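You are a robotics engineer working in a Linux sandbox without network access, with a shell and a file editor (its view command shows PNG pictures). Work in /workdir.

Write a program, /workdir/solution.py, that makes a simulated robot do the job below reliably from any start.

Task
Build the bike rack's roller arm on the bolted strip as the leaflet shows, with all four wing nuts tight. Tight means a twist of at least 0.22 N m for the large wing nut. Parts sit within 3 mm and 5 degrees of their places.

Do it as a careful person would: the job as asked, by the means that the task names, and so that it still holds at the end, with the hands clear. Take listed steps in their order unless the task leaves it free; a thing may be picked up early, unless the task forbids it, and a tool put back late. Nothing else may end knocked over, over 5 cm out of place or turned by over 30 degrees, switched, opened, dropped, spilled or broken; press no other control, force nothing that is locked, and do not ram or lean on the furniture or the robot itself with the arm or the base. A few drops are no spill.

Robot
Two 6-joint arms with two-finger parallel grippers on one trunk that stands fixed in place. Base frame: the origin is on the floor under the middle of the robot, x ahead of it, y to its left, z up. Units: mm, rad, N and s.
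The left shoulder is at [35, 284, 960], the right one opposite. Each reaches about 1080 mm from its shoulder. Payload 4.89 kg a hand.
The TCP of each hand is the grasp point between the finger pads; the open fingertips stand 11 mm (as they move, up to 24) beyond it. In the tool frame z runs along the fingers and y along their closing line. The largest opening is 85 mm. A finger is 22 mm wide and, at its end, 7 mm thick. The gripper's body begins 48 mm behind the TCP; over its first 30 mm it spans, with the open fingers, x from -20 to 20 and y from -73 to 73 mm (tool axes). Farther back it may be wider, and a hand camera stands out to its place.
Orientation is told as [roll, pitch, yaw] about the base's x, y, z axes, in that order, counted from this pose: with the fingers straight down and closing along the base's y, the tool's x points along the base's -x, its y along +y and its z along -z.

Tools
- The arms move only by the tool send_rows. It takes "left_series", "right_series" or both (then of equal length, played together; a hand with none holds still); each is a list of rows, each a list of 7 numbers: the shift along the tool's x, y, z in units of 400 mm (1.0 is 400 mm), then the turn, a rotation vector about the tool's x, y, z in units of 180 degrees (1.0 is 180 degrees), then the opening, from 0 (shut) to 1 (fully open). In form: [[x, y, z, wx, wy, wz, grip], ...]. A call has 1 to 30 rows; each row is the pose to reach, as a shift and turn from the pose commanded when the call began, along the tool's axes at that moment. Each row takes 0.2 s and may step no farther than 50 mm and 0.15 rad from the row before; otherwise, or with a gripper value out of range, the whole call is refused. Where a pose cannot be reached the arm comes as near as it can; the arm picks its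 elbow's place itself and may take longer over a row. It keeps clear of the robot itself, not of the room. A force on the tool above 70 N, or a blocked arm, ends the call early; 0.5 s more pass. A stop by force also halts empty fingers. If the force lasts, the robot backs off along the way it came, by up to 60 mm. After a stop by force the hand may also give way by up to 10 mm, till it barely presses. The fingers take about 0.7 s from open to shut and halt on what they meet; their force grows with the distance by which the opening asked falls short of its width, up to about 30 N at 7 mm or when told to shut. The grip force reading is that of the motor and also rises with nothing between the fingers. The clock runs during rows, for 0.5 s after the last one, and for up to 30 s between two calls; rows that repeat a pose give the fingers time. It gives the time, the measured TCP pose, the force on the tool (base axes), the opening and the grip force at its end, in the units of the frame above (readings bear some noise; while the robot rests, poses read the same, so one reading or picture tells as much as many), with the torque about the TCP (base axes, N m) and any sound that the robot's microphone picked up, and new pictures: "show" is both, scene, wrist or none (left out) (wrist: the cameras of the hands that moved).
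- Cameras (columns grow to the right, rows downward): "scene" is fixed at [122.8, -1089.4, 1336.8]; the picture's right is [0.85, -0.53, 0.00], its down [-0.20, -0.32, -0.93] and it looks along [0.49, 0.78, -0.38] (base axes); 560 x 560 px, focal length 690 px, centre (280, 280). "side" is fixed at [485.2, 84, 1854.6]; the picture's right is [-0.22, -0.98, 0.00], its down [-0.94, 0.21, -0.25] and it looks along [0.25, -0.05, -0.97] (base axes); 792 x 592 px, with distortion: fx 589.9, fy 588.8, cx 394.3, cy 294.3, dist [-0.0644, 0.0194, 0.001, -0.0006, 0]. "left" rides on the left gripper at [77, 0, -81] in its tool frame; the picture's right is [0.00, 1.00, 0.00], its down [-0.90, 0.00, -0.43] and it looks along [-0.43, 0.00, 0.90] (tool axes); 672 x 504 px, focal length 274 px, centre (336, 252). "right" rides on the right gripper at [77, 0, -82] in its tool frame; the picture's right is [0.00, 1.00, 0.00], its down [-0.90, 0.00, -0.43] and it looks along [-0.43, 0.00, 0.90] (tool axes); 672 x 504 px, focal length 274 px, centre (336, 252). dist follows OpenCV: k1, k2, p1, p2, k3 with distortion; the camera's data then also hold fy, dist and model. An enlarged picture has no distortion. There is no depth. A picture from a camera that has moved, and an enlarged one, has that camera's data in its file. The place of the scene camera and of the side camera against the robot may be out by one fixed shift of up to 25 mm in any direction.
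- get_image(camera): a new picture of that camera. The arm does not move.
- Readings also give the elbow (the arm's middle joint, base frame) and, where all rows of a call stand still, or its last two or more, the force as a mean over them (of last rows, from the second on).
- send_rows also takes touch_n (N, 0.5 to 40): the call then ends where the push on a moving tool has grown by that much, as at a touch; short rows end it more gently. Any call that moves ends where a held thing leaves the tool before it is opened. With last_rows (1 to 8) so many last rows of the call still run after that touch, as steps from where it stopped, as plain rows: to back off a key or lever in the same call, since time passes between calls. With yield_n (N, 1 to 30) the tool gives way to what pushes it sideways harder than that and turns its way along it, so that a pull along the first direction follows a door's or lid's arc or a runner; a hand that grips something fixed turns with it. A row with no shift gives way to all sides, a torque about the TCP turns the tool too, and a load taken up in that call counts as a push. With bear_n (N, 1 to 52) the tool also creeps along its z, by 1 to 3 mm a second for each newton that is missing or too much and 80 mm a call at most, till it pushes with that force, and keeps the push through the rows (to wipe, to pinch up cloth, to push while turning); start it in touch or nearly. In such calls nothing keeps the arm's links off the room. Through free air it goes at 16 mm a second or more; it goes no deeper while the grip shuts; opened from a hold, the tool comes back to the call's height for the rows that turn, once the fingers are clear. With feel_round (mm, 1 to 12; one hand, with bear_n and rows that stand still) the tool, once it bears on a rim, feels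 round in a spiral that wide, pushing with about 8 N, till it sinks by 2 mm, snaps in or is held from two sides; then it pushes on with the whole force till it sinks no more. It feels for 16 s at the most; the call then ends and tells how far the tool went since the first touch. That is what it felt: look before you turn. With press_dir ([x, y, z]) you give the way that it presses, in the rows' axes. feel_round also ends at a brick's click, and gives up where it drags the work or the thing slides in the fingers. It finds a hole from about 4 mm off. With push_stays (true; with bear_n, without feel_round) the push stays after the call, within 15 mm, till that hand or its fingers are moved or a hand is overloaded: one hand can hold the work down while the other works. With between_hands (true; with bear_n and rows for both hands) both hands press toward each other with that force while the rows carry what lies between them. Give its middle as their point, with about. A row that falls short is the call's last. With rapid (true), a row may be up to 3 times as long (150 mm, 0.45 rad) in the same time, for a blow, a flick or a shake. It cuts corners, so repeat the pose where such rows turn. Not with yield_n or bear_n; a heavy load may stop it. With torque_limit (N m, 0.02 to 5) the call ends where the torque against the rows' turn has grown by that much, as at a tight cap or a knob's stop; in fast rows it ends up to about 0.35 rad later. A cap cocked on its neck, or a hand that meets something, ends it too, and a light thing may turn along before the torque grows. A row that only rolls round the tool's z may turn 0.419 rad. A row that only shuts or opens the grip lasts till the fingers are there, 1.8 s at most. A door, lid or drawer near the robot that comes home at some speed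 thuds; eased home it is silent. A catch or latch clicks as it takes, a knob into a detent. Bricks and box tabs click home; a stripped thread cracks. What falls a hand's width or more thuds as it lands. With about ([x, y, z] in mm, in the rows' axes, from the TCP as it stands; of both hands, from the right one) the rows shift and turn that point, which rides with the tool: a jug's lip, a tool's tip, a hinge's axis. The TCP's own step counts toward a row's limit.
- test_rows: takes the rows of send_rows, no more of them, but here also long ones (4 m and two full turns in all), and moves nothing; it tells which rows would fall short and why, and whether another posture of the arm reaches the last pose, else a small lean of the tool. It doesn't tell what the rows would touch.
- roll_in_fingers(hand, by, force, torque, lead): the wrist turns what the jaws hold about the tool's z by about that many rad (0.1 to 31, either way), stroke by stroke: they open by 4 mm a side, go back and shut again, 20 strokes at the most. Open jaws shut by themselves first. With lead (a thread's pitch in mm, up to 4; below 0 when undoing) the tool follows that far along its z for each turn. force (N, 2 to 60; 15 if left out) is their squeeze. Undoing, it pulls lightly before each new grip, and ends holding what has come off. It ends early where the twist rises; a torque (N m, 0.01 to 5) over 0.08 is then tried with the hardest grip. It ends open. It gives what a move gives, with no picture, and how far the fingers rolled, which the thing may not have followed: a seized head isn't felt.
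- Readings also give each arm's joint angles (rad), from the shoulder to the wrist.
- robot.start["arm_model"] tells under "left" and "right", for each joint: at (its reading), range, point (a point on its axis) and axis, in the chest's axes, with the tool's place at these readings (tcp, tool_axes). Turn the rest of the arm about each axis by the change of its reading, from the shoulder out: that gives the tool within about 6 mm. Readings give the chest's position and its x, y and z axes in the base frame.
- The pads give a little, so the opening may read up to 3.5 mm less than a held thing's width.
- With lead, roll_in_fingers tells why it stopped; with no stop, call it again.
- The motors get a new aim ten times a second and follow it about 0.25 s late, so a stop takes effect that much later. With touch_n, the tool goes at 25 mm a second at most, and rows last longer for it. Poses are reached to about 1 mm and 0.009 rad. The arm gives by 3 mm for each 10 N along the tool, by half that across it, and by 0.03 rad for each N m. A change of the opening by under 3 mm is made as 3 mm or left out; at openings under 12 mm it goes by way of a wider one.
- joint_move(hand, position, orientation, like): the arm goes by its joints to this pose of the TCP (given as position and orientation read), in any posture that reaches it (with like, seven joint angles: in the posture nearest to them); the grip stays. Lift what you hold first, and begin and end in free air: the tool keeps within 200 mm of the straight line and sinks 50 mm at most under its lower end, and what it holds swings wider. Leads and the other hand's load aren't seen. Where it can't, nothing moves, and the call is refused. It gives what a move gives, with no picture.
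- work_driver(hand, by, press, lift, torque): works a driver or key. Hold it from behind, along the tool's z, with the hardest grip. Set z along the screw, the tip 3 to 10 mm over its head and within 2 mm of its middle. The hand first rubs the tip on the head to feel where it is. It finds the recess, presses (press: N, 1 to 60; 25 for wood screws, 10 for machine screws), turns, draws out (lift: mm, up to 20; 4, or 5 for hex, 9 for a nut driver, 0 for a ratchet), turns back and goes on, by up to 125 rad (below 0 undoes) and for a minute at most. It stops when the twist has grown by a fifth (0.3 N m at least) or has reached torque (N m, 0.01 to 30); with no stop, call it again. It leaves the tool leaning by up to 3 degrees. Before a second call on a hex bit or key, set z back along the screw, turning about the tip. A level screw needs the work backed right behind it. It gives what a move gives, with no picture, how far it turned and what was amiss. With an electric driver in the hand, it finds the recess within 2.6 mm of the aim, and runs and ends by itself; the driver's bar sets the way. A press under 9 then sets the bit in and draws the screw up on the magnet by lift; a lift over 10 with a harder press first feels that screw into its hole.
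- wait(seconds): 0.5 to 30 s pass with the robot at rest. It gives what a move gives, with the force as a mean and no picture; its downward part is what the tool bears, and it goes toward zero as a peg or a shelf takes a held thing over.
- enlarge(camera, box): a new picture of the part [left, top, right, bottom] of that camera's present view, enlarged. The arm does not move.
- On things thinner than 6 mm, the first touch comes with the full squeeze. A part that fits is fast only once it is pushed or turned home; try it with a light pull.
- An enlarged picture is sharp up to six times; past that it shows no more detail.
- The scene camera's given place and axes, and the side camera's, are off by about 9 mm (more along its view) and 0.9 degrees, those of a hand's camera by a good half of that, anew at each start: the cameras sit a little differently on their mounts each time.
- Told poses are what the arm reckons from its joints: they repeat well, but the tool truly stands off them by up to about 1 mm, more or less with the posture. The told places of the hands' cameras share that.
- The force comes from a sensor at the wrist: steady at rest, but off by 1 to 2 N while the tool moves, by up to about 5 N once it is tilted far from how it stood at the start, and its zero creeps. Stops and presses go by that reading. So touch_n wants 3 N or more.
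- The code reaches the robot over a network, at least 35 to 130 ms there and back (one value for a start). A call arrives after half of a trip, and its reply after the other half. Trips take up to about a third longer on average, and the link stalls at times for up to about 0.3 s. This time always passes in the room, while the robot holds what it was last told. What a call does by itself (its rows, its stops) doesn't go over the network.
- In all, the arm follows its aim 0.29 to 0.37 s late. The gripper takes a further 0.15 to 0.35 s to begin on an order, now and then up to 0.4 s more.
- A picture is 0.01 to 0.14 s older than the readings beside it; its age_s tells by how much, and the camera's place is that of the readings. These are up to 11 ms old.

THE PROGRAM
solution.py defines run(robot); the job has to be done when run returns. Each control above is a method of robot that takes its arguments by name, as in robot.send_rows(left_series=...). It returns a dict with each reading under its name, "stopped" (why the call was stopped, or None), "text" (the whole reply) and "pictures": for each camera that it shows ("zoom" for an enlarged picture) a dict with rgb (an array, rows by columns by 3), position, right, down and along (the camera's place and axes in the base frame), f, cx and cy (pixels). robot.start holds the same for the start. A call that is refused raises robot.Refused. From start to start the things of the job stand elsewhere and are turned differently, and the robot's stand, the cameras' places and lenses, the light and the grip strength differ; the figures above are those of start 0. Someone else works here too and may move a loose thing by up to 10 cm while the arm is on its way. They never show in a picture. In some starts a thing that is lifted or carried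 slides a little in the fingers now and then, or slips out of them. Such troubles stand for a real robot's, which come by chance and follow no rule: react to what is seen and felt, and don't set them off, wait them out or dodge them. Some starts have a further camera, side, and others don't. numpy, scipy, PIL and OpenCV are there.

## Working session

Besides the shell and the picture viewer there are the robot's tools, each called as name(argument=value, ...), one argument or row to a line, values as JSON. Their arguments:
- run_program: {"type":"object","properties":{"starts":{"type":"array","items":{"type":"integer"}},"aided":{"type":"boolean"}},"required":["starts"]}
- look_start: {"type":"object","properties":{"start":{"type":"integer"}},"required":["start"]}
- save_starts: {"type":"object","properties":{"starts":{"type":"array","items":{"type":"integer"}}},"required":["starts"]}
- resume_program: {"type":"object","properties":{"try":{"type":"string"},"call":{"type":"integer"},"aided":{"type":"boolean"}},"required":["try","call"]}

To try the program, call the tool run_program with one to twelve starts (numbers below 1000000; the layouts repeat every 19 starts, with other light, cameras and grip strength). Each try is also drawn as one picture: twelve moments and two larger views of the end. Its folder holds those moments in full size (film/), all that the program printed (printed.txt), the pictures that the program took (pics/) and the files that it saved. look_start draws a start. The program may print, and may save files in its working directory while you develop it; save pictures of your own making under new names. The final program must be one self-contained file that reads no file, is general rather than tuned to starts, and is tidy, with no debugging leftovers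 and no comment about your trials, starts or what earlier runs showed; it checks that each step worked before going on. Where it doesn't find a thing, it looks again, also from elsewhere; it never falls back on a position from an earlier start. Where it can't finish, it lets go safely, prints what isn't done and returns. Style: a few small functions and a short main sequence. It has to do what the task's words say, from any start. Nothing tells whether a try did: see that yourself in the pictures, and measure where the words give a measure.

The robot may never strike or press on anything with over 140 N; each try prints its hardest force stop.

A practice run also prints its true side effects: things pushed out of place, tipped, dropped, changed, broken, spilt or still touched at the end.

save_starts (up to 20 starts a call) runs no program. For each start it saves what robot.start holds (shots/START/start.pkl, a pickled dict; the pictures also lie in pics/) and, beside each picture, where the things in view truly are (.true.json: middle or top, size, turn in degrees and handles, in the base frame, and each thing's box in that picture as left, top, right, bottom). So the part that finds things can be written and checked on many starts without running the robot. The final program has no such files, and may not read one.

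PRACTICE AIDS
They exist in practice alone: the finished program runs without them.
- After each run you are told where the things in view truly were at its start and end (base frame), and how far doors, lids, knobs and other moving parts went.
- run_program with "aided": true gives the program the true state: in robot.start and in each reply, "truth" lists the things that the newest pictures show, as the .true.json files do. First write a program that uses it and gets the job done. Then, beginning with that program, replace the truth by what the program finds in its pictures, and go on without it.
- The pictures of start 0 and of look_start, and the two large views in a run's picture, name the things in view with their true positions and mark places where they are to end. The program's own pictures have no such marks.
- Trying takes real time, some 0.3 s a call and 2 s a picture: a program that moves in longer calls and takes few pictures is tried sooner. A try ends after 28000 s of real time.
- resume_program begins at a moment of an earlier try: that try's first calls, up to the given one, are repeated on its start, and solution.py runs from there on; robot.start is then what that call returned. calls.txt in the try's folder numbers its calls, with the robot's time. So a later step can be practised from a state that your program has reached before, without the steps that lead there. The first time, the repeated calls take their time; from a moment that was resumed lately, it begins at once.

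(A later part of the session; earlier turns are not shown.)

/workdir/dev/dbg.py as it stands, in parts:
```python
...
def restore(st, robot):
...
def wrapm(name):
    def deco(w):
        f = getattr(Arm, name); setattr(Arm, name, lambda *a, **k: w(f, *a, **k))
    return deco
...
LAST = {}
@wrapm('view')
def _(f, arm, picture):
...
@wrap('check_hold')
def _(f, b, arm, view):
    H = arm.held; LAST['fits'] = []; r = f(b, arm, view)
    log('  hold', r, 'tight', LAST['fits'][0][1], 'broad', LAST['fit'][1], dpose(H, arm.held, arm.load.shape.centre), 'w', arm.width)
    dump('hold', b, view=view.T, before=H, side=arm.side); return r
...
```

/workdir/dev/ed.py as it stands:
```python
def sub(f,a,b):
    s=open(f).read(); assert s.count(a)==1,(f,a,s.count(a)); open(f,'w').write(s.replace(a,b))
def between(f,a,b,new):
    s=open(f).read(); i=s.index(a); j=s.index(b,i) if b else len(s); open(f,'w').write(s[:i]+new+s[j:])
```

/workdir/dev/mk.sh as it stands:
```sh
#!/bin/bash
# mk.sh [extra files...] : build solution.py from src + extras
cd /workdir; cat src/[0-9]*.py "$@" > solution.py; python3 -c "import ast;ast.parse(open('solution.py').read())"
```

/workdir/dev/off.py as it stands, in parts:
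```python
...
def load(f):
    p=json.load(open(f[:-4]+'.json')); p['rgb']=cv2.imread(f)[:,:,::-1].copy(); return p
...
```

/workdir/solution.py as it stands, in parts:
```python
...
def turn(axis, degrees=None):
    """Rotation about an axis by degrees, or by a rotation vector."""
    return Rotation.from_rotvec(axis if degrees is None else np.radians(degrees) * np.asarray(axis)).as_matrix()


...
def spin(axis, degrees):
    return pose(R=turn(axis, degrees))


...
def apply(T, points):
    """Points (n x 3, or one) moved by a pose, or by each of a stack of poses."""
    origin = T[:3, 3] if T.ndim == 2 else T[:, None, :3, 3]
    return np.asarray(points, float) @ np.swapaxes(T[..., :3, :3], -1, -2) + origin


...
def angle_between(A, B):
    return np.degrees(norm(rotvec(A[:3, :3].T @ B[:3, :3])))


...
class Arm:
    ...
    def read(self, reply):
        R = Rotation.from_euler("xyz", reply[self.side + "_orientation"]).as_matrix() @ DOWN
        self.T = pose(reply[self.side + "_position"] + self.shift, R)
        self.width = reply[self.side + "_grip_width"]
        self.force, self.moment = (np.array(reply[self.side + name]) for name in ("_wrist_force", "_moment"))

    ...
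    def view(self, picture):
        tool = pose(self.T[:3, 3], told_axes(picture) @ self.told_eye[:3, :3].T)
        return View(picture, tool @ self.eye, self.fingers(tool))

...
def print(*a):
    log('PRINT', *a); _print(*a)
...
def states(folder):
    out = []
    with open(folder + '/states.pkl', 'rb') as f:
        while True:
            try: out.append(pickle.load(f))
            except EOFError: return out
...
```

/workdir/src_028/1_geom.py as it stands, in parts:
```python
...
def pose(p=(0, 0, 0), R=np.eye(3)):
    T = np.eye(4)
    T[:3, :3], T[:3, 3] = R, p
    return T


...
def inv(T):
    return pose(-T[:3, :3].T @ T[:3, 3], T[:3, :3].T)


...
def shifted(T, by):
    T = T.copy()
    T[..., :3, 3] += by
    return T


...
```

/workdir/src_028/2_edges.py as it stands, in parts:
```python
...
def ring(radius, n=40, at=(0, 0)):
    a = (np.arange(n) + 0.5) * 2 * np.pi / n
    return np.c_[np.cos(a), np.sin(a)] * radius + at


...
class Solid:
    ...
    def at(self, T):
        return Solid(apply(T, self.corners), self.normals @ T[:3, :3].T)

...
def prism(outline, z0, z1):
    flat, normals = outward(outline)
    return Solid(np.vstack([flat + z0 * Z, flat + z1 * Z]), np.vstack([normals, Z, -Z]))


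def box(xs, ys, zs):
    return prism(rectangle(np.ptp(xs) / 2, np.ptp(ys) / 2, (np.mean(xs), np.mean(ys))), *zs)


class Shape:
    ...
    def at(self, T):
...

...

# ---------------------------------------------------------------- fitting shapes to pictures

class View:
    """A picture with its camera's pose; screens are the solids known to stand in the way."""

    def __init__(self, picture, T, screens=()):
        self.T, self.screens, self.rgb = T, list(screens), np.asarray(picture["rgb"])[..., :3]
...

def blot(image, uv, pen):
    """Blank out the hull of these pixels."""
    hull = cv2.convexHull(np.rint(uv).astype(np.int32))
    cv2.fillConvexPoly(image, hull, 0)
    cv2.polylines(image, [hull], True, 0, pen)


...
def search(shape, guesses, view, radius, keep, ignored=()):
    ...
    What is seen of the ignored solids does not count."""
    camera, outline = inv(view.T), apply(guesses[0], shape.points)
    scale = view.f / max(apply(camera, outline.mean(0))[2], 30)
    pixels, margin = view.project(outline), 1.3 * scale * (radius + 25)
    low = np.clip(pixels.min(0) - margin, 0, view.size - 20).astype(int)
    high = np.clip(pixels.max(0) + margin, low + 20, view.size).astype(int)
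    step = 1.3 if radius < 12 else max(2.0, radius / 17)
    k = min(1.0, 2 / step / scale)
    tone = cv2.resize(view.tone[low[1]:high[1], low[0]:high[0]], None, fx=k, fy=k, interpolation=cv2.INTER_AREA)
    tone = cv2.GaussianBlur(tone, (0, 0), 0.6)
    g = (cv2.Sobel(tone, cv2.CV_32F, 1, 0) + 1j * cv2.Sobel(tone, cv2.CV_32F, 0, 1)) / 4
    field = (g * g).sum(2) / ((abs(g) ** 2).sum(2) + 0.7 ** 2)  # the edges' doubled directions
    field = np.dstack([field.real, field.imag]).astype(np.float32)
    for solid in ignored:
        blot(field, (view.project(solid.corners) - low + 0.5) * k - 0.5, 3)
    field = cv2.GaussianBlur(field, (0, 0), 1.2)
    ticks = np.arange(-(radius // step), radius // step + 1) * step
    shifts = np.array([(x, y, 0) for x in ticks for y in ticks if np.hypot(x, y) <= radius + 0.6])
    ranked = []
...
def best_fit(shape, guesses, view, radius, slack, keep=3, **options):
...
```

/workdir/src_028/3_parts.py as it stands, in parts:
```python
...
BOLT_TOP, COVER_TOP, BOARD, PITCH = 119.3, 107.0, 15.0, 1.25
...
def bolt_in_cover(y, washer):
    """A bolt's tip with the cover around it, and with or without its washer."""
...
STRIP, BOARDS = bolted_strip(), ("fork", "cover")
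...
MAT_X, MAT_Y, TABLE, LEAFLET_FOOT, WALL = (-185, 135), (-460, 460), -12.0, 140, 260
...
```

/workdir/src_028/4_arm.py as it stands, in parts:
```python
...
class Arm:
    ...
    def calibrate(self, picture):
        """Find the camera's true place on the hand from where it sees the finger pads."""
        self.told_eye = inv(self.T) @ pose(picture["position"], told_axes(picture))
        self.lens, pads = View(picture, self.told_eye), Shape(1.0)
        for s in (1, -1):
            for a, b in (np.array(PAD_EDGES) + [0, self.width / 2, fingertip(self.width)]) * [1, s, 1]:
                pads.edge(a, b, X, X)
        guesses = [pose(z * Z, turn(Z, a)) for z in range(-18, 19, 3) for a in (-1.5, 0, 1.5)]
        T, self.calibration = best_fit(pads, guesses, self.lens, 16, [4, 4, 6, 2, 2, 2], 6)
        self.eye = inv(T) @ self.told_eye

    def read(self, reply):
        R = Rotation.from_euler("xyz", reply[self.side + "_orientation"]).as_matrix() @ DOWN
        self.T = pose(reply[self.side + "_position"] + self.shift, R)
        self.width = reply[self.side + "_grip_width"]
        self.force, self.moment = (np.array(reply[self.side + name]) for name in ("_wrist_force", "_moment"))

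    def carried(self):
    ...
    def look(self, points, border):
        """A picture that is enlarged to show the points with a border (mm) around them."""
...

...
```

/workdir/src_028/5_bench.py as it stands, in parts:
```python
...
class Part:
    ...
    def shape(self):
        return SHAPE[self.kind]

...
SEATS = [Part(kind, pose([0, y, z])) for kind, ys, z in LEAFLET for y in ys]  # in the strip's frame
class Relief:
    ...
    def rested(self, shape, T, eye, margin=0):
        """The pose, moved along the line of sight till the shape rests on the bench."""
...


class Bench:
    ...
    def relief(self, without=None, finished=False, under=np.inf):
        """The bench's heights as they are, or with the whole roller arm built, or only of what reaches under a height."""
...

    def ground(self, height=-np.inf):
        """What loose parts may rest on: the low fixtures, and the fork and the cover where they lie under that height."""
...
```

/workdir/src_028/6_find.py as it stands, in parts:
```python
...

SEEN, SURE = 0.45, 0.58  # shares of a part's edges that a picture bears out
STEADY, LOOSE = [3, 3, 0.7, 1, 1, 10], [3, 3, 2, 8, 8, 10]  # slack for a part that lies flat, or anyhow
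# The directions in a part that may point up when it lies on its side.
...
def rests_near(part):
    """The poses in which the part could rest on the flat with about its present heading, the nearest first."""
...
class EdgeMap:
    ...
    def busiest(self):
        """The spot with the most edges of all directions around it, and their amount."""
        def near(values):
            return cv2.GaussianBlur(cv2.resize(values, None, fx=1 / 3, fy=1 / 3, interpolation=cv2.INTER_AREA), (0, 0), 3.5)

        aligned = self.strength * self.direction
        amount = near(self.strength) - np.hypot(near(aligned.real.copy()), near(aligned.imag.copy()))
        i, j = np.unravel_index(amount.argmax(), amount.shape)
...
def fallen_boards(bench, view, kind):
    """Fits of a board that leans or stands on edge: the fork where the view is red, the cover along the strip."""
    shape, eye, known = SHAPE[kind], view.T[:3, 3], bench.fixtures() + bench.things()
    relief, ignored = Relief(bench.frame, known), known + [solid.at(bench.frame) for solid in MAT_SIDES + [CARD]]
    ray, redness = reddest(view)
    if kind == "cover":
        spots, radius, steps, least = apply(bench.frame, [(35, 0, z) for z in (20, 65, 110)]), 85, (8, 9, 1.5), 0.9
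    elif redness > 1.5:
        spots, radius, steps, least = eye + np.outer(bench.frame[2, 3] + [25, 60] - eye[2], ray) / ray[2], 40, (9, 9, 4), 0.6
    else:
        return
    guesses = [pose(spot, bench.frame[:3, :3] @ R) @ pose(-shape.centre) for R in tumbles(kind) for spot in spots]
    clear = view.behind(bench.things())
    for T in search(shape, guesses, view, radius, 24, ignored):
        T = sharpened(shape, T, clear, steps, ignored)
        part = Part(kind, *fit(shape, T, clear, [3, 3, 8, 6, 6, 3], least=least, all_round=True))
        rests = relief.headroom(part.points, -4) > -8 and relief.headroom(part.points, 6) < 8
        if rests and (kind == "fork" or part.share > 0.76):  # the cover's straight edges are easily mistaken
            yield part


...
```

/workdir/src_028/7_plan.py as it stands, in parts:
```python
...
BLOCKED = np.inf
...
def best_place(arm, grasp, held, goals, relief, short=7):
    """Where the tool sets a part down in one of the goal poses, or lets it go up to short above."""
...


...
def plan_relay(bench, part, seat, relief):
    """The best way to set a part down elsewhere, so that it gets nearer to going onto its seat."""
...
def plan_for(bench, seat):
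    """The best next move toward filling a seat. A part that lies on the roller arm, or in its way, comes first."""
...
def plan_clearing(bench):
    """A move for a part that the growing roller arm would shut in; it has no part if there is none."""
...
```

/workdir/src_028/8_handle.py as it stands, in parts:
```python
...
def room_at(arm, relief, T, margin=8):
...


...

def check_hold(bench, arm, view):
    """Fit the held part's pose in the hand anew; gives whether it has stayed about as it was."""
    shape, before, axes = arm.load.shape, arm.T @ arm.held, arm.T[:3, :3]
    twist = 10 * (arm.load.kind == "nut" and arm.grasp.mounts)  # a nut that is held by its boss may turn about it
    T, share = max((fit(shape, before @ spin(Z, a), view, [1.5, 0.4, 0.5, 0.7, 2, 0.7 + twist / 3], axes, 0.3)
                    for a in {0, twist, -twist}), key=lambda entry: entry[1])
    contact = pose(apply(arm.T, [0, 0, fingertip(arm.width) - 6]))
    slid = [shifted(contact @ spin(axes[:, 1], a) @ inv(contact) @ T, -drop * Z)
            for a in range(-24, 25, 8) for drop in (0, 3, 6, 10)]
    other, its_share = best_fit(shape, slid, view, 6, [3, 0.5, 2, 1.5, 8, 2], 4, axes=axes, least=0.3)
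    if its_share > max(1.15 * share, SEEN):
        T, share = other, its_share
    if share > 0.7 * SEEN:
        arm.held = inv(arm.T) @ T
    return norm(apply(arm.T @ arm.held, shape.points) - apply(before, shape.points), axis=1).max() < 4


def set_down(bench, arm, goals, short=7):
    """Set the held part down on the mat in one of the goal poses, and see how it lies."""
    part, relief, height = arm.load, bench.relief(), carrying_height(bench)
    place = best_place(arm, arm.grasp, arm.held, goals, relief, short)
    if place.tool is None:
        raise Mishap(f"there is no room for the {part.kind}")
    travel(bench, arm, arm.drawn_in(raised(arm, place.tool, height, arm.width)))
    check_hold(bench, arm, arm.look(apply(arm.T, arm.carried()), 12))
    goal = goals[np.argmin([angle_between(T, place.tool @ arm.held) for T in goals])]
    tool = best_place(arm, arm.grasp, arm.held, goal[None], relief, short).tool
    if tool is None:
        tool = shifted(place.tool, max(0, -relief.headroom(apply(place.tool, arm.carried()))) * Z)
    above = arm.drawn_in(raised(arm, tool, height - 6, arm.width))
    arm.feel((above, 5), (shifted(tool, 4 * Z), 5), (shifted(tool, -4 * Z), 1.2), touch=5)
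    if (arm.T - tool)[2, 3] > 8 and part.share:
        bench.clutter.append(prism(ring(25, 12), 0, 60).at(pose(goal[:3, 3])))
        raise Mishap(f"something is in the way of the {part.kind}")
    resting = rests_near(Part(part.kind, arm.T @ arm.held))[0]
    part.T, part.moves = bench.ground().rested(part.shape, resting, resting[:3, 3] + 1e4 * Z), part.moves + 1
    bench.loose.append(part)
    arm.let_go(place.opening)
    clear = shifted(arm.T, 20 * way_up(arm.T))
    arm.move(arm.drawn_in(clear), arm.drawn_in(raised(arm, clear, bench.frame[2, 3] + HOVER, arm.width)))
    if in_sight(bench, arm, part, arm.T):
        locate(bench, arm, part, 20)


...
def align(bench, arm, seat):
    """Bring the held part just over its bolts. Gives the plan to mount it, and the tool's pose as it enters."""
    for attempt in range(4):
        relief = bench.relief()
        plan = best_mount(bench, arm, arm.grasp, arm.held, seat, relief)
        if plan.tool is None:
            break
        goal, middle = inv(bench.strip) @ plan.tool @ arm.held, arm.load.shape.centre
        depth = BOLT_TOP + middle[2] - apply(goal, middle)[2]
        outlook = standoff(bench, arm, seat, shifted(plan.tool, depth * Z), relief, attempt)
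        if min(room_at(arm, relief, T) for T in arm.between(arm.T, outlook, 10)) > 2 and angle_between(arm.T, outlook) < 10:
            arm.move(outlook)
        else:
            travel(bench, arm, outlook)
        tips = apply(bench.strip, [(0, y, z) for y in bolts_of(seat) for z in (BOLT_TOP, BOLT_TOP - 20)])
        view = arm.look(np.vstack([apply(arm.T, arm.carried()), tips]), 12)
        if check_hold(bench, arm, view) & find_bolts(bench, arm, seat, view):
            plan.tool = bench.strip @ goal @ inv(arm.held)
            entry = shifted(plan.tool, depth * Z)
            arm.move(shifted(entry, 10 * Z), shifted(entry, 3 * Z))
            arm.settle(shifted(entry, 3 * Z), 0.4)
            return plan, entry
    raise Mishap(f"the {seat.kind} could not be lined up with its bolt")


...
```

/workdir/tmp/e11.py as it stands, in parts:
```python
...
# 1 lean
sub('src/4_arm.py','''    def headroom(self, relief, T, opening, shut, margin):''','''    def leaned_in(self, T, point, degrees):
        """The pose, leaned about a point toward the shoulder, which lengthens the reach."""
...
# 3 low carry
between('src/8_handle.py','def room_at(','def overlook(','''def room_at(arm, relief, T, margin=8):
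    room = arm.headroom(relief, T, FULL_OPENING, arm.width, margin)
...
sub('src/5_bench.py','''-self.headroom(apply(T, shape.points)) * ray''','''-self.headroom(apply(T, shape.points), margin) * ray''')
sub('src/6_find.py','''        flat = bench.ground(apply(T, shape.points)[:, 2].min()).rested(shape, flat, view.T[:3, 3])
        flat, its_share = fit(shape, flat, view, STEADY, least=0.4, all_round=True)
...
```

View /workdir/tmp/leaf.png

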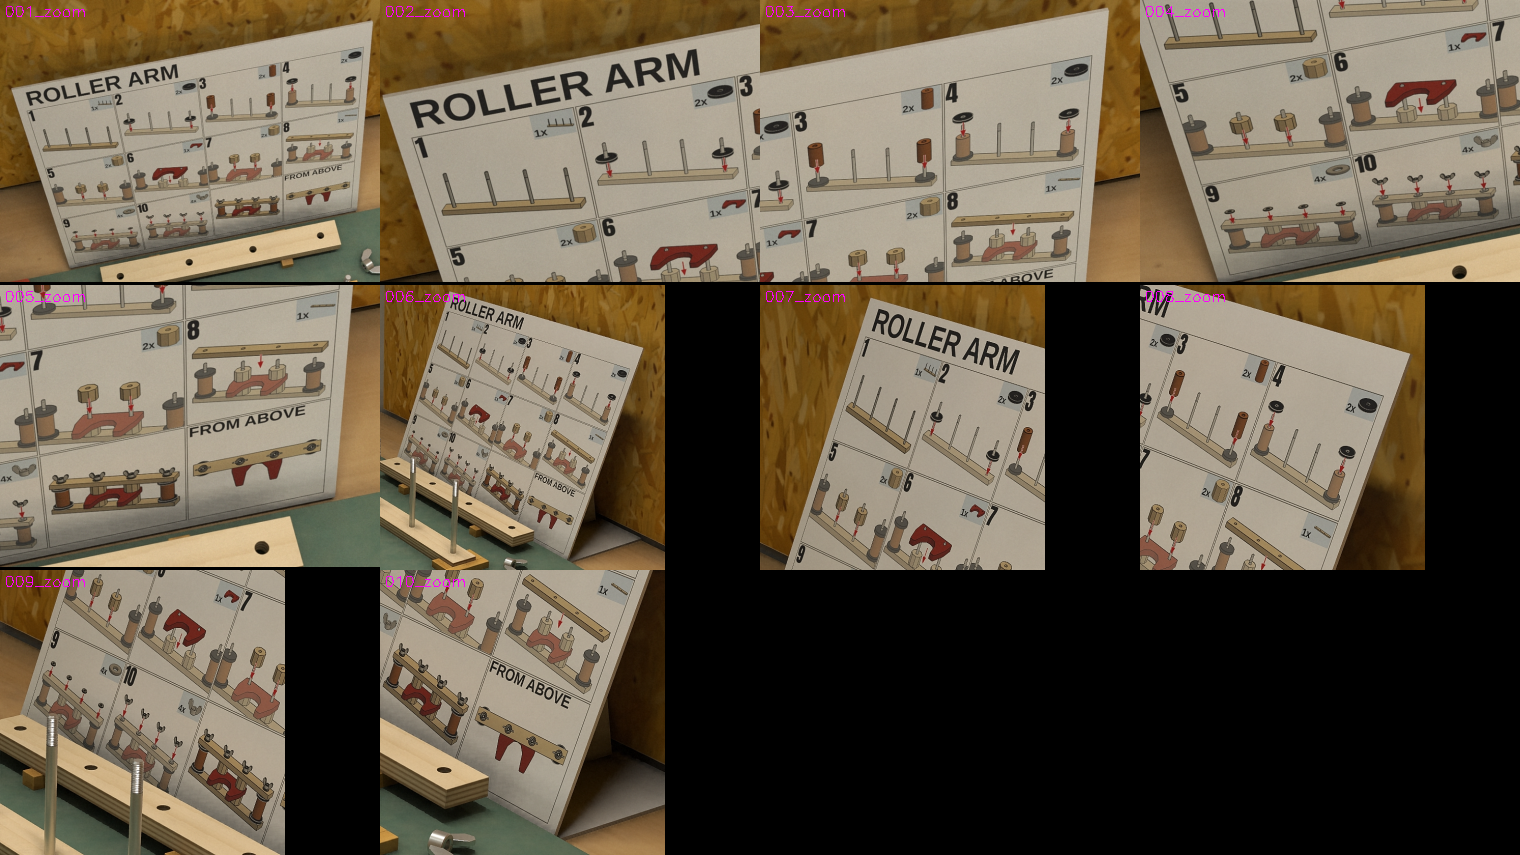

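```bash
cd /workdir && bash dev/mk.sh && cat > dev/unused.py <<'EOF'
import ast, collections, re
src = open('solution.py').read(); tree = ast.parse(src)
loads = collections.Counter()
for n in ast.walk(tree):
    if isinstance(n, ast.Name) and isinstance(n.ctx, ast.Load): loads[n.id] += 1
    if isinstance(n, ast.Attribute) and isinstance(n.ctx, ast.Load): loads[n.attr] += 1
for n in ast.walk(tree):
    if isinstance(n, (ast.FunctionDef, ast.ClassDef)) and not loads[n.name]: print('unused def', n.name)
    if isinstance(n, ast.Attribute) and isinstance(n.ctx, ast.Store) and not loads[n.attr]: print('unused attr', n.attr, n.lineno)
    if isinstance(n, ast.Name) and isinstance(n.ctx, ast.Store) and not loads[n.id] and n.id != '_': print('unused name', n.id, n.lineno)
    if isinstance(n, (ast.Import, ast.ImportFrom)):
        for a in n.names:
            if not loads[a.asname or a.name]: print('unused import', a.name)
    if isinstance(n, ast.FunctionDef):
        used = {m.id for m in ast.walk(n) if isinstance(m, ast.Name) and isinstance(m.ctx, ast.Load)}
        for a in n.args.args:
            if a.arg not in used and a.arg != 'self': print('unused arg', n.name, a.arg)
        for m in ast.walk(n):
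            if isinstance(m, ast.Name) and isinstance(m.ctx, ast.Store) and m.id not in used and m.id != '_': print('unused local', n.name, m.id)
fs = sorted(((n.end_lineno - n.lineno + 1, n.name) for n in ast.walk(tree) if isinstance(n, ast.FunctionDef)), reverse=True)
print(len(fs), 'functions; longest', fs[:8]); print('longest line', max(map(len, src.split('\n'))), sum(len(l) > 120 for l in src.split('\n')), 'over 120')
print(re.findall(r'.*(?:open\(|pickle|import os|print\().*', src))
EOF
python3 dev/unused.py
python3 - <<'EOF'
import pickle, glob, numpy as np
c=[]
for f in sorted(glob.glob('/workdir/runs/02[5-8]_*/states.pkl')):
    try:
        st=pickle.load(open(f,'rb'))
        c.append([a['calibration'] for a in st['arms']])
    except Exception as e: print(f,e)
c=np.array(c); print(c.shape, np.sort(c.ravel())[:10], np.median(c))
EOF
```

```text
unused arg check_hold bench
unused def run
unused def __init__
unused def __init__
unused def __init__
unused def __init__
unused def __init__
unused def __init__
unused def __init__
unused attr calibration 488
unused attr force 495
188 functions; longest [(34, 'search'), (34, 'pick'), (29, 'fit'), (26, 'take_stock'), (25, 'set_down'), (25, 'fill'), (23, 'align'), (21, 'plan_shove')]
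longest line 131 22 over 120
['            print(f"Trying again: {trouble}.")', '        print(f"Nothing is built: {trouble}.")', '        print(f"Not done: {slack} wing nuts are not tight." if slack else "The roller arm is built and its wing nuts are tight.")', '        print(f"Not done: {trouble}. Still to do: {missing or \'checking the wing nuts\'}.")']
(36, 2) [0.88354669 0.8905824  0.89152686 0.89289814 0.89491796 0.90040634
 0.90056277 0.90058196 0.90648008 0.91225385] 0.9431138909573744
```

```bash
cd /workdir && cat dev/ed.py dev/rp.py | head -80; cat dev/p6.py | head -50
```

```text
def sub(f,a,b):
    s=open(f).read(); assert s.count(a)==1,(f,a,s.count(a)); open(f,'w').write(s.replace(a,b))
def between(f,a,b,new):
    s=open(f).read(); i=s.index(a); j=s.index(b,i) if b else len(s); open(f,'w').write(s[:i]+new+s[j:])
# replay helpers: exec after off.py
exec(open('dev/off.py').read())
_s=open('dev/dbg.py').read()
exec(_s[_s.index('def restore('):_s.index('def dump(')]); exec(_s[_s.index("def states("):_s.index("@wrap('roll')")]); exec(_s[_s.index('def dpose('):_s.index('LAST = {}')])
@lru_cache(None)
def picmap(folder):
    calls=[int(l.split()[0]) for l in open(folder+'/calls.txt') if 'enlarge' in l]
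    files=sorted(glob.glob(folder+'/pics/*_zoom.png'),key=lambda f:int(os.path.basename(f).split('_')[0]))
    return dict(zip(calls[len(calls)-len(files):],files))
def pic(folder,call): return load(picmap(folder)[call])
def scene(folder,st):
    b=restore(st,None); arm=b.arms[st.get('side')=='right']
    tool=st['view']@inv(arm.eye)
    return b,arm,View(pic(folder,st['call']),st['view'],arm.fingers(tool))
def wide(folder,last,T,arm):
    P=[pic(folder,c) for c in range(last-3,last+1)]
    a, b, c, d = (np.asarray(tile["rgb"], np.float32)[..., :3] + 1 for tile in P)
    top, bottom = (np.hstack([l, r * np.median(l[:, -2:] / r[:, :2], (0, 1))]) for l, r in ((a, b), (c, d)))
    return View(dict(P[0],rgb=np.vstack([top, bottom * np.median(top[-2:] / bottom[:2], (0, 1))])),T,arm.fingers(T@inv(arm.eye)))
# plan coverage for dropped parts: p6.py folder seed seats...
exec(open('dev/rp.py').read())
S=[s for s in states('runs/'+sys.argv[1]) if s['tag']=='fill']; rng=np.random.default_rng(int(sys.argv[2]))
def dropped(bench,kind):
    shape=SHAPE[kind]; rel=bench.relief()
    while 1:
        mode=rng.choice(['flat','side','lean','top'])
        if mode=='side' and kind not in SIDES or mode=='lean' and kind not in('flange','washer'): continue
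        xy=[rng.uniform(-120,75),rng.uniform(-260,260),0]
        R=turn(Z,rng.uniform(0,360))@turn(Y,90*(mode=='side' or mode=='top' and kind=='nut'))
        if mode=='lean':
            s=rng.choice([-1,1]); t=rng.uniform(25,80) if kind=='flange' else rng.uniform(45,80); R=turn(Y,s*t); r=shape.points[:,0].max()
            foot=19+min(15/np.tan(np.radians(t)),2*r*np.cos(np.radians(t)))
            T=pose([s*(foot-r*np.cos(np.radians(t))),rng.uniform(-110,110),r*np.sin(np.radians(t))],R); T=bench.frame@T
            P=apply(T,shape.points)
            if Relief(bench.frame,bench.things()+bench.bolts()).headroom(P)>-1: return mode+'%.0f'%t,T
            continue
        T=resting_at(shape,pose(R=R),apply(bench.frame,xy))
        if mode=='top':
            h=-rel.headroom(apply(bench.frame,[xy]),-8); T=shifted(T,h*Z)
            if h<14 or abs(bench.ground(np.inf).headroom(apply(bench.frame,[xy]))+h)>1: continue
            mode+='%.0f'%h
        if rel.headroom(apply(T,shape.points))>-0.5: return mode,T
for i in map(int,sys.argv[3:]):
  for rep in range(6):
    bench=restore(S[i],None); seat=SEATS[i]; kind=seat.kind
    bench.loose=[p for p in bench.loose if p.kind!=kind]; mode,T=dropped(bench,kind); part=Part(kind,T,0.7); bench.loose.append(part)
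    s='%d %s %s %s:'%(i,kind,mode,apply(inv(bench.frame),part.centre).round()[:2]); t0=time.time()
    for k in range(4):
        pl=plan_for(bench,seat)
        if not pl.part: s+=' BLOCKED'; break
        if pl.grasp is None: s+=' SHOVE%s'%(pl.goals-pl.tool)[:2,3].round(); part.T=shifted(part.T,(pl.goals-pl.tool)[:3,3]*0.9); part.T=bench.ground().rested(part.shape,part.T,part.centre+1000*Z); continue
        s+=' %s%.0f/t%.0f/w%.0f/o%.0f'%(pl.arm.side[0],pl.cost,tilt_of(pl.tool),pl.grasp.width,pl.opening-pl.grasp.width)
        if pl.goals is None: break
        pc=best_place(pl.arm,pl.grasp,inv(pl.grasp.T),pl.goals,bench.relief(part)); T=pc.tool@inv(pl.grasp.T)
        s+='>t%.0f,p%.0f'%(tilt_of(pc.tool),np.degrees(np.arccos(T[2,2].clip(-1,1))))
        T=rests_near(Part(kind,T))[0]; part.T=bench.ground().rested(part.shape,T,T[:3,3]+1000*Z); part.moves+=1
    print(s,'%.0fs'%(time.time()-t0),flush=True)
```

```bash
cd /workdir && cat > dev/g1.py <<'EOF'
# planner coverage for bench places that no layout has: g1.py folder:x,y ...
exec(open('dev/rp.py').read())
for arg in sys.argv[1:]:
    folder, xy = arg.split(':'); xy = np.array([float(v) for v in xy.split(',')])
    st = next(s for s in states('runs/' + folder) if s['tag'] == 'fill')
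    bench = restore(st, None); d = np.r_[xy - bench.frame[:2, 3], 0]
    bench.frame = shifted(bench.frame, d); bench.strip = shifted(bench.strip, d); bench.clutter = [c.at(pose(d)) for c in bench.clutter]
    for p in bench.loose: p.T = shifted(p.T, d)
    bench.mounted = []; s = arg + ':'; t0 = time.time()
    for seat in SEATS:
        for k in range(8):
            pl = plan_clearing(bench); pl = pl if pl.part else plan_for(bench, seat); part = pl.part
            if not part: s += ' %s%d-BLOCKED' % (seat.kind, seat.T[1, 3]); break
            if pl.grasp is None:
                s += ' SHOVE'; part.T = shifted(part.T, (pl.goals - pl.tool)[:3, 3] * 0.9); part.T = bench.ground().rested(part.shape, part.T, part.centre + 1000 * Z); continue
            if pl.goals is None:
                if pl.cost > 110: s += ' %s%d:%.0f' % (seat.kind[:2], seat.T[1, 3], pl.cost)
                bench.loose.remove(part); break
            pc = best_place(pl.arm, pl.grasp, inv(pl.grasp.T), pl.goals, bench.relief(part)); T = pc.tool @ inv(pl.grasp.T)
            s += ' ' + part.kind[0] + '>'
            T = rests_near(Part(part.kind, T))[0]; part.T = bench.ground().rested(part.shape, T, T[:3, 3] + 1000 * Z); part.moves += 1
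        else: s += ' %s-LOOP' % seat.kind
        bench.mounted.append(seat)
    print(s, '%.0fs' % (time.time() - t0), flush=True)
EOF
export OMP_NUM_THREADS=1
(timeout 550 python3 dev/g1.py 028_start181:870,35 028_start171:870,-65 028_start179:870,-115 028_start172:870,-165 028_start175:870,35 > tmp/g1a.txt 2>&1 &
timeout 550 python3 dev/g1.py 028_start176:670,-165 028_start177:670,35 028_start180:670,-15 028_start178:820,85 028_start173:720,-215 028_start174:620,-65 > tmp/g1b.txt 2>&1; wait); cat tmp/g1a.txt tmp/g1b.txt
```

```text
028_start181:870,35: co0:131 n> n> n> n> 20s
028_start171:870,-65: n> n> n> n> 24s
028_start179:870,-115: n> n> n> n> 17s
028_start172:870,-165: n> n> n> n> 25s
028_start175:870,35: n> n> n> n> n> 22s
028_start176:670,-165: n> n> n> n> n> 34s
028_start177:670,35: n> n> n> n> n> 30s
028_start180:670,-15: n> n> n> n> 25s
028_start178:820,85: n> n> n> n> 20s
028_start173:720,-215: n> n> n> n> 21s
028_start174:620,-65: n> n> n> n> 26s
```

```bash
cd /workdir && export OMP_NUM_THREADS=1
(timeout 400 python3 dev/g1.py 028_start181:920,-15 028_start171:920,-165 > tmp/g1a.txt 2>&1 &
timeout 400 python3 dev/g1.py 028_start178:920,-115 028_start173:895,-15  > tmp/g1b.txt 2>&1; wait); cat tmp/g1a.txt tmp/g1b.txt; python3 - <<'EOF'
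import pickle,glob
for s in range(19):
    st=pickle.load(open(f'/workdir/shots/{s}/start.pkl','rb')) if glob.glob(f'/workdir/shots/{s}/start.pkl') else None
    if st: print(s, st['chest position'], st['left_position'], st['right_position'], list(st['pictures']))
EOF
```

```text
028_start181:920,-15: cover0-BLOCKED n> n> n> n> n> n> n> n> nut-LOOP n> n> n> n> n> n> n> n> nut-LOOP n> nu141:172 n> nu-141:128 45s
028_start171:920,-165: f> f> co0:281 n> nu45:122 n> n> n> n> n> n> n> n> n> nut-LOOP n> nu-141:116 34s
028_start178:920,-115: r> f> f> f> f> f> f> f> f> f> fork-LOOP co0:236 n> n> n> n> n> n> n> n> nut-LOOP n> n> n> n> n> n> n> n> n> nut-LOOP n> nu-141:122 58s
028_start173:895,-15: co0:284 n> n> n> n> n> n> n> n> nut-LOOP n> nu-45:139 n> n> 35s
0 [0.0, -0.0, 960.1] [631.7, 179.2, 1057.5] [496.7, -258.3, 1103.7] ['scene', 'right', 'left', 'side']
1 [-0.2, 0.2, 959.9] [552.3, 91.8, 1012.5] [627.6, -391.6, 1031.5] ['scene', 'right', 'left', 'side']
2 [-0.3, 0.1, 959.9] [545.9, 128.6, 1091.0] [661.8, -384.4, 999.2] ['scene', 'right', 'left', 'side']
3 [-0.1, 0.1, 960.0] [618.8, 191.5, 1043.5] [517.8, -342.7, 1025.9] ['scene', 'right', 'left', 'side']
4 [-0.0, -0.0, 960.0] [525.6, 193.5, 1078.6] [519.2, -209.7, 1045.3] ['scene', 'right', 'left', 'side']
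5 [0.1, -0.1, 960.1] [578.1, 211.0, 999.6] [532.7, -310.3, 1075.3] ['scene', 'right', 'left', 'side']
6 [0.0, 0.1, 960.0] [632.8, 226.6, 1027.1] [518.8, -212.4, 1065.0] ['scene', 'right', 'left', 'side']
7 [-0.1, 0.2, 960.0] [533.4, 172.7, 1083.3] [591.4, -305.2, 1073.6] ['scene', 'right', 'left', 'side']
8 [0.2, -0.0, 959.7] [541.1, 251.3, 1010.3] [538.0, -158.0, 1009.9] ['scene', 'right', 'left', 'side']
9 [-0.0, -0.1, 960.0] [547.2, 117.8, 1073.6] [649.2, -386.7, 1022.3] ['scene', 'right', 'left', 'side']
10 [0.0, 0.0, 960.0] [583.9, 252.6, 1053.0] [617.6, -288.6, 1030.9] ['scene', 'right', 'left', 'side']
11 [-0.0, -0.0, 960.1] [552.1, 96.8, 1091.3] [614.5, -348.7, 1075.7] ['scene', 'right', 'left', 'side']
12 [-0.0, -0.1, 960.1] [539.9, 149.7, 1019.9] [685.7, -381.7, 1029.1] ['scene', 'right', 'left', 'side']
13 [-0.1, -0.3, 960.1] [527.8, 187.1, 1044.6] [624.1, -327.2, 1069.3] ['scene', 'right', 'left', 'side']
14 [0.3, -0.0, 960.1] [545.8, 128.6, 1101.4] [481.6, -366.2, 1008.0] ['scene', 'right', 'left', 'side']
15 [0.1, -0.1, 960.0] [635.1, 226.0, 1035.9] [563.8, -293.0, 1085.0] ['scene', 'right', 'left', 'side']
16 [-0.1, 0.1, 960.0] [522.3, 204.1, 1094.1] [675.3, -360.8, 1018.3] ['scene', 'right', 'left', 'side']
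17 [0.1, 0.0, 960.1] [550.9, 103.3, 1014.5] [566.0, -400.6, 1084.7] ['scene', 'right', 'left', 'side']
18 [-0.1, -0.1, 959.9] [537.8, 157.8, 1091.2] [598.6, -333.5, 1023.9] ['scene', 'right', 'left', 'side']
```

```bash
cd /workdir && python3 - <<'EOF'
exec(open('dev/ed.py').read())
sub('src/4_arm.py', """        T, self.calibration = best_fit(pads, guesses, self.lens, 16, [4, 4, 6, 2, 2, 2], 6)
        self.eye = inv(T) @ self.told_eye
""", """        T, share = best_fit(pads, guesses, self.lens, 16, [4, 4, 6, 2, 2, 2], 6)
        self.eye = inv(T) @ self.told_eye if share > SEEN else self.told_eye
""")
sub('src/4_arm.py', """        self.width = reply[self.side + "_grip_width"]
        self.force, self.moment = (np.array(reply[self.side + name]) for name in ("_wrist_force", "_moment"))
""", """        self.width, self.moment = reply[self.side + "_grip_width"], reply[self.side + "_moment"]
""")
sub('src/6_find.py', """SEEN, SURE = 0.45, 0.58  # shares of a part's edges that a picture bears out
""", "")
sub('src/2_edges.py', """# ---------------------------------------------------------------- fitting shapes to pictures

""", """# ---------------------------------------------------------------- fitting shapes to pictures

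SEEN, SURE = 0.45, 0.58  # shares of a shape's edges that a picture bears out


""")
sub('src/8_handle.py', "def check_hold(bench, arm, view):", "def check_hold(arm, view):")
sub('src/8_handle.py', "    check_hold(bench, arm, arm.look(", "    check_hold(arm, arm.look(")
sub('src/8_handle.py', "if check_hold(bench, arm, view) &", "if check_hold(arm, view) &")
sub('dev/dbg.py', """def _(f, b, arm, view):
    H = arm.held; LAST['fits'] = []; r = f(b, arm, view)""", """def _(f, arm, view):
    b = BENCH; H = arm.held; LAST['fits'] = []; r = f(arm, view)""")
sub('dev/dbg.py', "@wrapm('view')", """@wrapm('read')
def _(f, arm, reply):
    f(arm, reply); arm.force = np.array(reply[arm.side + '_wrist_force'])
@wrapm('view')""")
EOF
grep -n "moment" src/*.py; grep -n "check_hold" dev/*.py | head; awk 'length > 120 {print FILENAME":"FNR": "$0}' src/*.py
```

```text
src/4_arm.py:83:        self.width, self.moment = reply[self.side + "_grip_width"], reply[self.side + "_moment"]
src/8_nuts.py:52:        roll(arm, np.clip(20 * (TIGHT - arm.moment[2] + zero), 3, 8), 4)
src/8_nuts.py:53:        if arm.moment[2] - zero > TIGHT:
src/8_nuts.py:60:    zero = arm.moment[2]
src/8_nuts.py:85:            tight = tighten(arm, arm.moment[2])
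dev/dbg.py:91:@wrap('check_hold')
dev/h2.py:1:# re-run check_hold on logged nut holds
dev/h2.py:9:            old=arm.held; arm.held=st['before']; t=time.time(); r=check_hold(b,arm,v)
src/3_parts.py:76: CARD = prism([(LEAFLET_FOOT - 2, TABLE), (WALL, TABLE), (WALL, 290), (244, 290)], -228, 228).at(spin(X, 90))  # the leaflet
src/3_parts.py:77: MAT_SIDES = [box((x, x + 0.1), MAT_Y, (TABLE, 0)) for x in MAT_X] + [box(MAT_X, (y, y + 0.1), (TABLE, 0)) for y in MAT_Y]
src/5_bench.py:78:         return any(seat.kind == part.kind and norm(part.centre - apply(self.strip, seat.centre)) < 10 for seat in self.mounted)
src/5_bench.py:82:         self.loose = [old for old in self.loose if old.kind != part.kind or norm(old.centre - part.centre) > 14] + [part]
src/5_bench.py:97:         """The bench's heights as they are, or with the whole roller arm built, or only of what reaches under a height."""
src/5_bench.py:103:         """What loose parts may rest on: the low fixtures, and the fork and the cover where they lie under that height."""
src/5_bench.py:105:         boards += [solid for part in self.mounted if part.kind in BOARDS for solid in part.shape.at(self.strip @ part.T)]
src/6_find.py:16:         return [turn(Z, a) @ turn(Y, tilt) @ turn(Z, b) for tilt in range(10, dict(nut=180, washer=60).get(kind, 91), 16)
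src/6_find.py:26:     return [ground.rested(shape, pose(spot - R @ anchor, R), eye) for R in attitudes(kind, anyhow) for anchor in anchors]
src/6_find.py:95:             return cv2.GaussianBlur(cv2.resize(values, None, fx=1 / 3, fy=1 / 3, interpolation=cv2.INTER_AREA), (0, 0), 3.5)
src/6_find.py:144:         return [turn(Z, a) @ turn(X, b) @ turn(Y, c) for a in range(-24, 25, 3) for b in (-16, 0, 16) for c in range(0, 180, 15)]
src/6_find.py:153:         near = [pose(centre + (view.T[:3, 3] - centre) * nearer * spread, turn(np.radians(steps) * k * spread)) @ pose(-centre) @ T
src/6_find.py:161:     light = cv2.GaussianBlur(cv2.resize(view.light, None, fx=0.125, fy=0.125, interpolation=cv2.INTER_AREA), (0, 0), 1) + 0.003
src/6_find.py:175:         spots, radius, steps, least = eye + np.outer(bench.frame[2, 3] + [25, 60] - eye[2], ray) / ray[2], 40, (9, 9, 4), 0.6
src/6_find.py:189:     """Look for a missing part on the boards, on and at the bolts and pegs, and anyhow where something unknown was seen."""
src/7_plan.py:106:                 key=lambda grasp: grasp.cost) for lean in (0, -12, 12, -24, 24) for way in (1, -1) if part.kind == "nut"]
src/7_plan.py:233:     return shifted(attitude, spot - apply(attitude, shape.centre) * [1, 1, 0] - apply(attitude, shape.points)[:, 2].min() * Z)
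src/7_plan.py:327:             if later.cost > min(now.cost + 25, 100) and (plan := plan_relay(bench, part, None, bench.relief(part))).part:
src/8_handle.py:273:     tips = apply(bench.strip, [(*p, z) for y in bolts_of(seat) for p in ring(5.5, 8, (0, y)) for z in (BOLT_TOP, BOLT_TOP - 9)])
src/8_handle.py:289:         T, slack = best_fit(bolt_in_cover(ys[0], seat.kind == "nut"), [T], view, 7, [3, 3, 0.3, 0, 0, 0.5], least=0.3)[0], 0.5
src/8_handle.py:307:         if min(room_at(arm, relief, T) for T in arm.between(arm.T, outlook, 10)) > 2 and angle_between(arm.T, outlook) < 10:
src/9_main.py:78:         print(f"Not done: {slack} wing nuts are not tight." if slack else "The roller arm is built and its wing nuts are tight.")
```

```bash
cd /workdir && bash dev/mk.sh && cp solution.py tmp/before.py && python3 - <<'EOF'
exec(open('dev/ed.py').read())
sub('src/3_parts.py', "CARD = prism([(LEAFLET_FOOT - 2, TABLE), (WALL, TABLE), (WALL, 290), (244, 290)], -228, 228).at(spin(X, 90))  # the leaflet",
    "CARD = prism([(LEAFLET_FOOT - 2, TABLE), (WALL, TABLE), (WALL, 290), (244, 290)],  # the leaflet, from the side\n             -228, 228).at(spin(X, 90))")
sub('src/3_parts.py', "MAT_SIDES = [box((x, x + 0.1), MAT_Y, (TABLE, 0)) for x in MAT_X] + [box(MAT_X, (y, y + 0.1), (TABLE, 0)) for y in MAT_Y]",
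    "MAT_SIDES = ([box((x, x + 0.1), MAT_Y, (TABLE, 0)) for x in MAT_X]\n             + [box(MAT_X, (y, y + 0.1), (TABLE, 0)) for y in MAT_Y])")
f='src/5_bench.py'
sub(f, "seat.centre)) < 10 for seat in self.mounted)", "seat.centre)) < 10\n                   for seat in self.mounted)")
sub(f, "self.loose = [old for old in self.loose if old.kind != part.kind or", "self.loose = [old for old in self.loose\n                      if old.kind != part.kind or")
sub(f, '''"""The bench's heights as they are, or with the whole roller arm built, or only of what reaches under a height."""''',
       '''"""The bench's heights as they are, or with the roller arm finished, or only of what reaches under a height."""''')
sub(f, '''"""What loose parts may rest on: the low fixtures, and the fork and the cover where they lie under that height."""''',
       '''"""What loose parts may rest on: the low fixtures, and the fork and the cover if they lie under that height."""''')
sub(f, "for part in self.mounted if part.kind in BOARDS for solid in", "for part in self.mounted if part.kind in BOARDS\n                   for solid in")
f='src/6_find.py'
sub(f, "turn(Z, b) for tilt in range(10, dict(nut=180", "turn(Z, b)\n                for tilt in range(10, dict(nut=180")
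sub(f, "pose(spot - R @ anchor, R), eye) for R in", "pose(spot - R @ anchor, R), eye)\n            for R in")
sub(f, "            return cv2.GaussianBlur(cv2.resize(values, None, fx=1 / 3, fy=1 / 3, interpolation=cv2.INTER_AREA), (0, 0), 3.5)",
       "            return shrunk(values, 1 / 3, 3.5)")
sub(f, "    light = cv2.GaussianBlur(cv2.resize(view.light, None, fx=0.125, fy=0.125, interpolation=cv2.INTER_AREA), (0, 0), 1) + 0.003",
       "    light = shrunk(view.light, 1 / 8, 1) + 0.003")
sub('src/2_edges.py', """    tone = cv2.resize(view.tone[low[1]:high[1], low[0]:high[0]], None, fx=k, fy=k, interpolation=cv2.INTER_AREA)
    tone = cv2.GaussianBlur(tone, (0, 0), 0.6)
""", """    tone = shrunk(view.tone[low[1]:high[1], low[0]:high[0]], k, 0.6)
""")
sub('src/2_edges.py', "def blot(image, uv, pen):", """def shrunk(image, k, blur):
    return cv2.GaussianBlur(cv2.resize(image, None, fx=k, fy=k, interpolation=cv2.INTER_AREA), (0, 0), blur)


def blot(image, uv, pen):""")
sub(f, """        def near(values):
            return shrunk(values, 1 / 3, 3.5)

        aligned = self.strength * self.direction
""", """        near, aligned = partial(shrunk, k=1 / 3, blur=3.5), self.strength * self.direction
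""")
sub(f, "@ turn(Y, c) for a in range(-24, 25, 3)", "@ turn(Y, c)\n                for a in range(-24, 25, 3)")
sub(f, """        near = [pose(centre + (view.T[:3, 3] - centre) * nearer * spread, turn(np.radians(steps) * k * spread)) @ pose(-centre) @ T
                for nearer in""", """        near = [pose(centre + (view.T[:3, 3] - centre) * nearer * spread, turn(np.radians(steps) * k * spread))
                @ pose(-centre) @ T for nearer in""")
sub(f, "        spots, radius, steps, least = eye + np.outer(bench.frame[2, 3] + [25, 60] - eye[2], ray) / ray[2], 40, (9, 9, 4), 0.6",
       "        spots = eye + np.outer(bench.frame[2, 3] + [25, 60] - eye[2], ray) / ray[2]\n        radius, steps, least = 40, (9, 9, 4), 0.6")
sub(f, "        spots, radius, steps, least = apply(bench.frame, [(35, 0, z) for z in (20, 65, 110)]), 85, (8, 9, 1.5), 0.9",
       "        spots = apply(bench.frame, [(35, 0, z) for z in (20, 65, 110)])\n        radius, steps, least = 85, (8, 9, 1.5), 0.9")
sub(f, '''"""Look for a missing part on the boards, on and at the bolts and pegs, and anyhow where something unknown was seen."""''',
       '''"""Look for a missing part on the boards, at the bolts and pegs, and wherever something unknown was seen."""''')
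f='src/7_plan.py'
sub(f, "key=lambda grasp: grasp.cost) for lean in (0, -12", "key=lambda grasp: grasp.cost)\n            for lean in (0, -12")
sub(f, "    return shifted(attitude, spot - apply(attitude, shape.centre) * [1, 1, 0] - apply(attitude, shape.points)[:, 2].min() * Z)",
       "    foot = apply(attitude, shape.points)[:, 2].min()\n    return shifted(attitude, spot - apply(attitude, shape.centre) * [1, 1, 0] - foot * Z)")
sub(f, """            if later.cost > min(now.cost + 25, 100) and (plan := plan_relay(bench, part, None, bench.relief(part))).part:
""", """            shut_in = later.cost > min(now.cost + 25, 100)
            if shut_in and (plan := plan_relay(bench, part, None, bench.relief(part))).part:
""")
f='src/8_handle.py'
sub(f, "for p in ring(5.5, 8, (0, y)) for z in (BOLT_TOP, BOLT_TOP - 9)])", "for p in ring(5.5, 8, (0, y))\n                               for z in (BOLT_TOP, BOLT_TOP - 9)])")
sub(f, """        T, slack = best_fit(bolt_in_cover(ys[0], seat.kind == "nut"), [T], view, 7, [3, 3, 0.3, 0, 0, 0.5], least=0.3)[0], 0.5
""", """        shape, slack = bolt_in_cover(ys[0], seat.kind == "nut"), 0.5
        T = best_fit(shape, [T], view, 7, [3, 3, 0.3, 0, 0, 0.5], least=0.3)[0]
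""")
sub(f, """        if min(room_at(arm, relief, T) for T in arm.between(arm.T, outlook, 10)) > 2 and angle_between(arm.T, outlook) < 10:
""", """        clear = min(room_at(arm, relief, T) for T in arm.between(arm.T, outlook, 10)) > 2
        if clear and angle_between(arm.T, outlook) < 10:
""")
sub('src/9_main.py', """        print(f"Not done: {slack} wing nuts are not tight." if slack else "The roller arm is built and its wing nuts are tight.")
""", """        print(f"Not done: {slack} wing nuts are not tight." if slack else
              "The roller arm is built and its wing nuts are tight.")
""")
EOF
bash dev/mk.sh && python3 dev/unused.py && diff <(python3 -c "import ast;print(ast.unparse(ast.parse(open('tmp/before.py').read())))") <(python3 -c "import ast;print(ast.unparse(ast.parse(open('solution.py').read())))") | cut -c1-220; cat dev/off.py | head -20
```

```text
unused def run
unused def __init__
unused def __init__
unused def __init__
unused def __init__
unused def __init__
unused def __init__
unused def __init__
188 functions; longest [(34, 'pick'), (33, 'search'), (29, 'fit'), (26, 'take_stock'), (25, 'set_down'), (25, 'fill'), (24, 'align'), (21, 'plan_shove')]
longest line 120 0 over 120
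['            print(f"Trying again: {trouble}.")', '        print(f"Nothing is built: {trouble}.")', '        print(f"Not done: {slack} wing nuts are not tight." if slack else', '        print(f"Not done: {trouble}. Still to do: {missing or \'checking the wing nuts\'}.")']
210a211,213
> def shrunk(image, k, blur):
>     return cv2.GaussianBlur(cv2.resize(image, None, fx=k, fy=k, interpolation=cv2.INTER_AREA), (0, 0), blur)
> 
256,257c259
<     tone = cv2.resize(view.tone[low[1]:high[1], low[0]:high[0]], None, fx=k, fy=k, interpolation=cv2.INTER_AREA)
<     tone = cv2.GaussianBlur(tone, (0, 0), 0.6)
---
>     tone = shrunk(view.tone[low[1]:high[1], low[0]:high[0]], k, 0.6)
676c678
<         """The bench's heights as they are, or with the whole roller arm built, or only of what reaches under a height."""
---
>         """The bench's heights as they are, or with the roller arm finished, or only of what reaches under a height."""
682c684
<         """What loose parts may rest on: the low fixtures, and the fork and the cover where they lie under that height."""
---
>         """What loose parts may rest on: the low fixtures, and the fork and the cover if they lie under that height."""
768,771c770
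< 
<         def near(values):
<             return cv2.GaussianBlur(cv2.resize(values, None, fx=1 / 3, fy=1 / 3, interpolation=cv2.INTER_AREA), (0, 0), 3.5)
<         aligned = self.strength * self.direction
---
>         near, aligned = (partial(shrunk, k=1 / 3, blur=3.5), self.strength * self.direction)
828c827
<     light = cv2.GaussianBlur(cv2.resize(view.light, None, fx=0.125, fy=0.125, interpolation=cv2.INTER_AREA), (0, 0), 1) + 0.003
---
>     light = shrunk(view.light, 1 / 8, 1) + 0.003
839c838,839
<         spots, radius, steps, least = (apply(bench.frame, [(35, 0, z) for z in (20, 65, 110)]), 85, (8, 9, 1.5), 0.9)
---
>         spots = apply(bench.frame, [(35, 0, z) for z in (20, 65, 110)])
>         radius, steps, least = (85, (8, 9, 1.5), 0.9)
841c841,842
<         spots, radius, steps, least = (eye + np.outer(bench.frame[2, 3] + [25, 60] - eye[2], ray) / ray[2], 40, (9, 9, 4), 0.6)
---
>         spots = eye + np.outer(bench.frame[2, 3] + [25, 60] - eye[2], ray) / ray[2]
>         radius, steps, least = (40, (9, 9, 4), 0.6)
854c855
<     """Look for a missing part on the boards, on and at the bolts and pegs, and anyhow where something unknown was seen."""
---
>     """Look for a missing part on the boards, at the bolts and pegs, and wherever something unknown was seen."""
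1078c1079,1080
<     return shifted(attitude, spot - apply(attitude, shape.centre) * [1, 1, 0] - apply(attitude, shape.points)[:, 2].min() * Z)
---
>     foot = apply(attitude, shape.points)[:, 2].min()
>     return shifted(attitude, spot - apply(attitude, shape.centre) * [1, 1, 0] - foot * Z)
1164c1166,1167
<             if later.cost > min(now.cost + 25, 100) and (plan := plan_relay(bench, part, None, bench.relief(part))).part:
---
>             shut_in = later.cost > min(now.cost + 25, 100)
>             if shut_in and (plan := plan_relay(bench, part, None, bench.relief(part))).part:
1417c1420,1421
<         T, slack = (best_fit(bolt_in_cover(ys[0], seat.kind == 'nut'), [T], view, 7, [3, 3, 0.3, 0, 0, 0.5], least=0.3)[0], 0.5)
---
>         shape, slack = (bolt_in_cover(ys[0], seat.kind == 'nut'), 0.5)
>         T = best_fit(shape, [T], view, 7, [3, 3, 0.3, 0, 0, 0.5], least=0.3)[0]
1433c1437,1438
<         if min((room_at(arm, relief, T) for T in arm.between(arm.T, outlook, 10))) > 2 and angle_between(arm.T, outlook) < 10:
---
>         clear = min((room_at(arm, relief, T) for T in arm.between(arm.T, outlook, 10))) > 2
>         if clear and angle_between(arm.T, outlook) < 10:
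# offline helpers
import glob, json, sys, os, pickle, time
for _f in sorted(glob.glob('/workdir/src/[0-9]*.py')): exec(compile(open(_f).read(),_f,'exec'))
np.set_printoptions(precision=2,suppress=True,linewidth=170)
def told_pose(p): return pose(p["position"], Rotation.from_matrix(np.c_[p["right"],p["down"],p["along"]]).as_matrix())
def heading(v): return np.degrees(np.arctan2(v[1], v[0]))
def load(f):
    p=json.load(open(f[:-4]+'.json')); p['rgb']=cv2.imread(f)[:,:,::-1].copy(); return p
def draw(view,items,k=1,crop=None,solids=()):
    im=cv2.resize(view.rgb[:,:,::-1].clip(0,255).astype(np.uint8),None,fx=k,fy=k,interpolation=cv2.INTER_CUBIC); U=[]
    for s in solids:
        uv=(view.project(s.corners)+0.5)*k-0.5; n=len(uv)//2
        for a in (uv[:n],uv[n:]): cv2.polylines(im,[(a*16).astype(np.int32)],True,(255,255,0),1,cv2.LINE_AA,4)
    for s,T in items:
        _,uv,_,_=view.visible_edges(s,T); U.append(uv)
        for u in (uv+0.5)*k-0.5: cv2.circle(im,tuple((u*16).astype(int)),14,(255,0,255),-1,cv2.LINE_AA,4)
    if crop:
        U=np.vstack(U)*k
        if len(U)==0: U=np.array([[336*k,252*k]])
        c=(U.min(0)+U.max(0))/2; r=max((U.max(0)-U.min(0)).max()*0.65,30)
```

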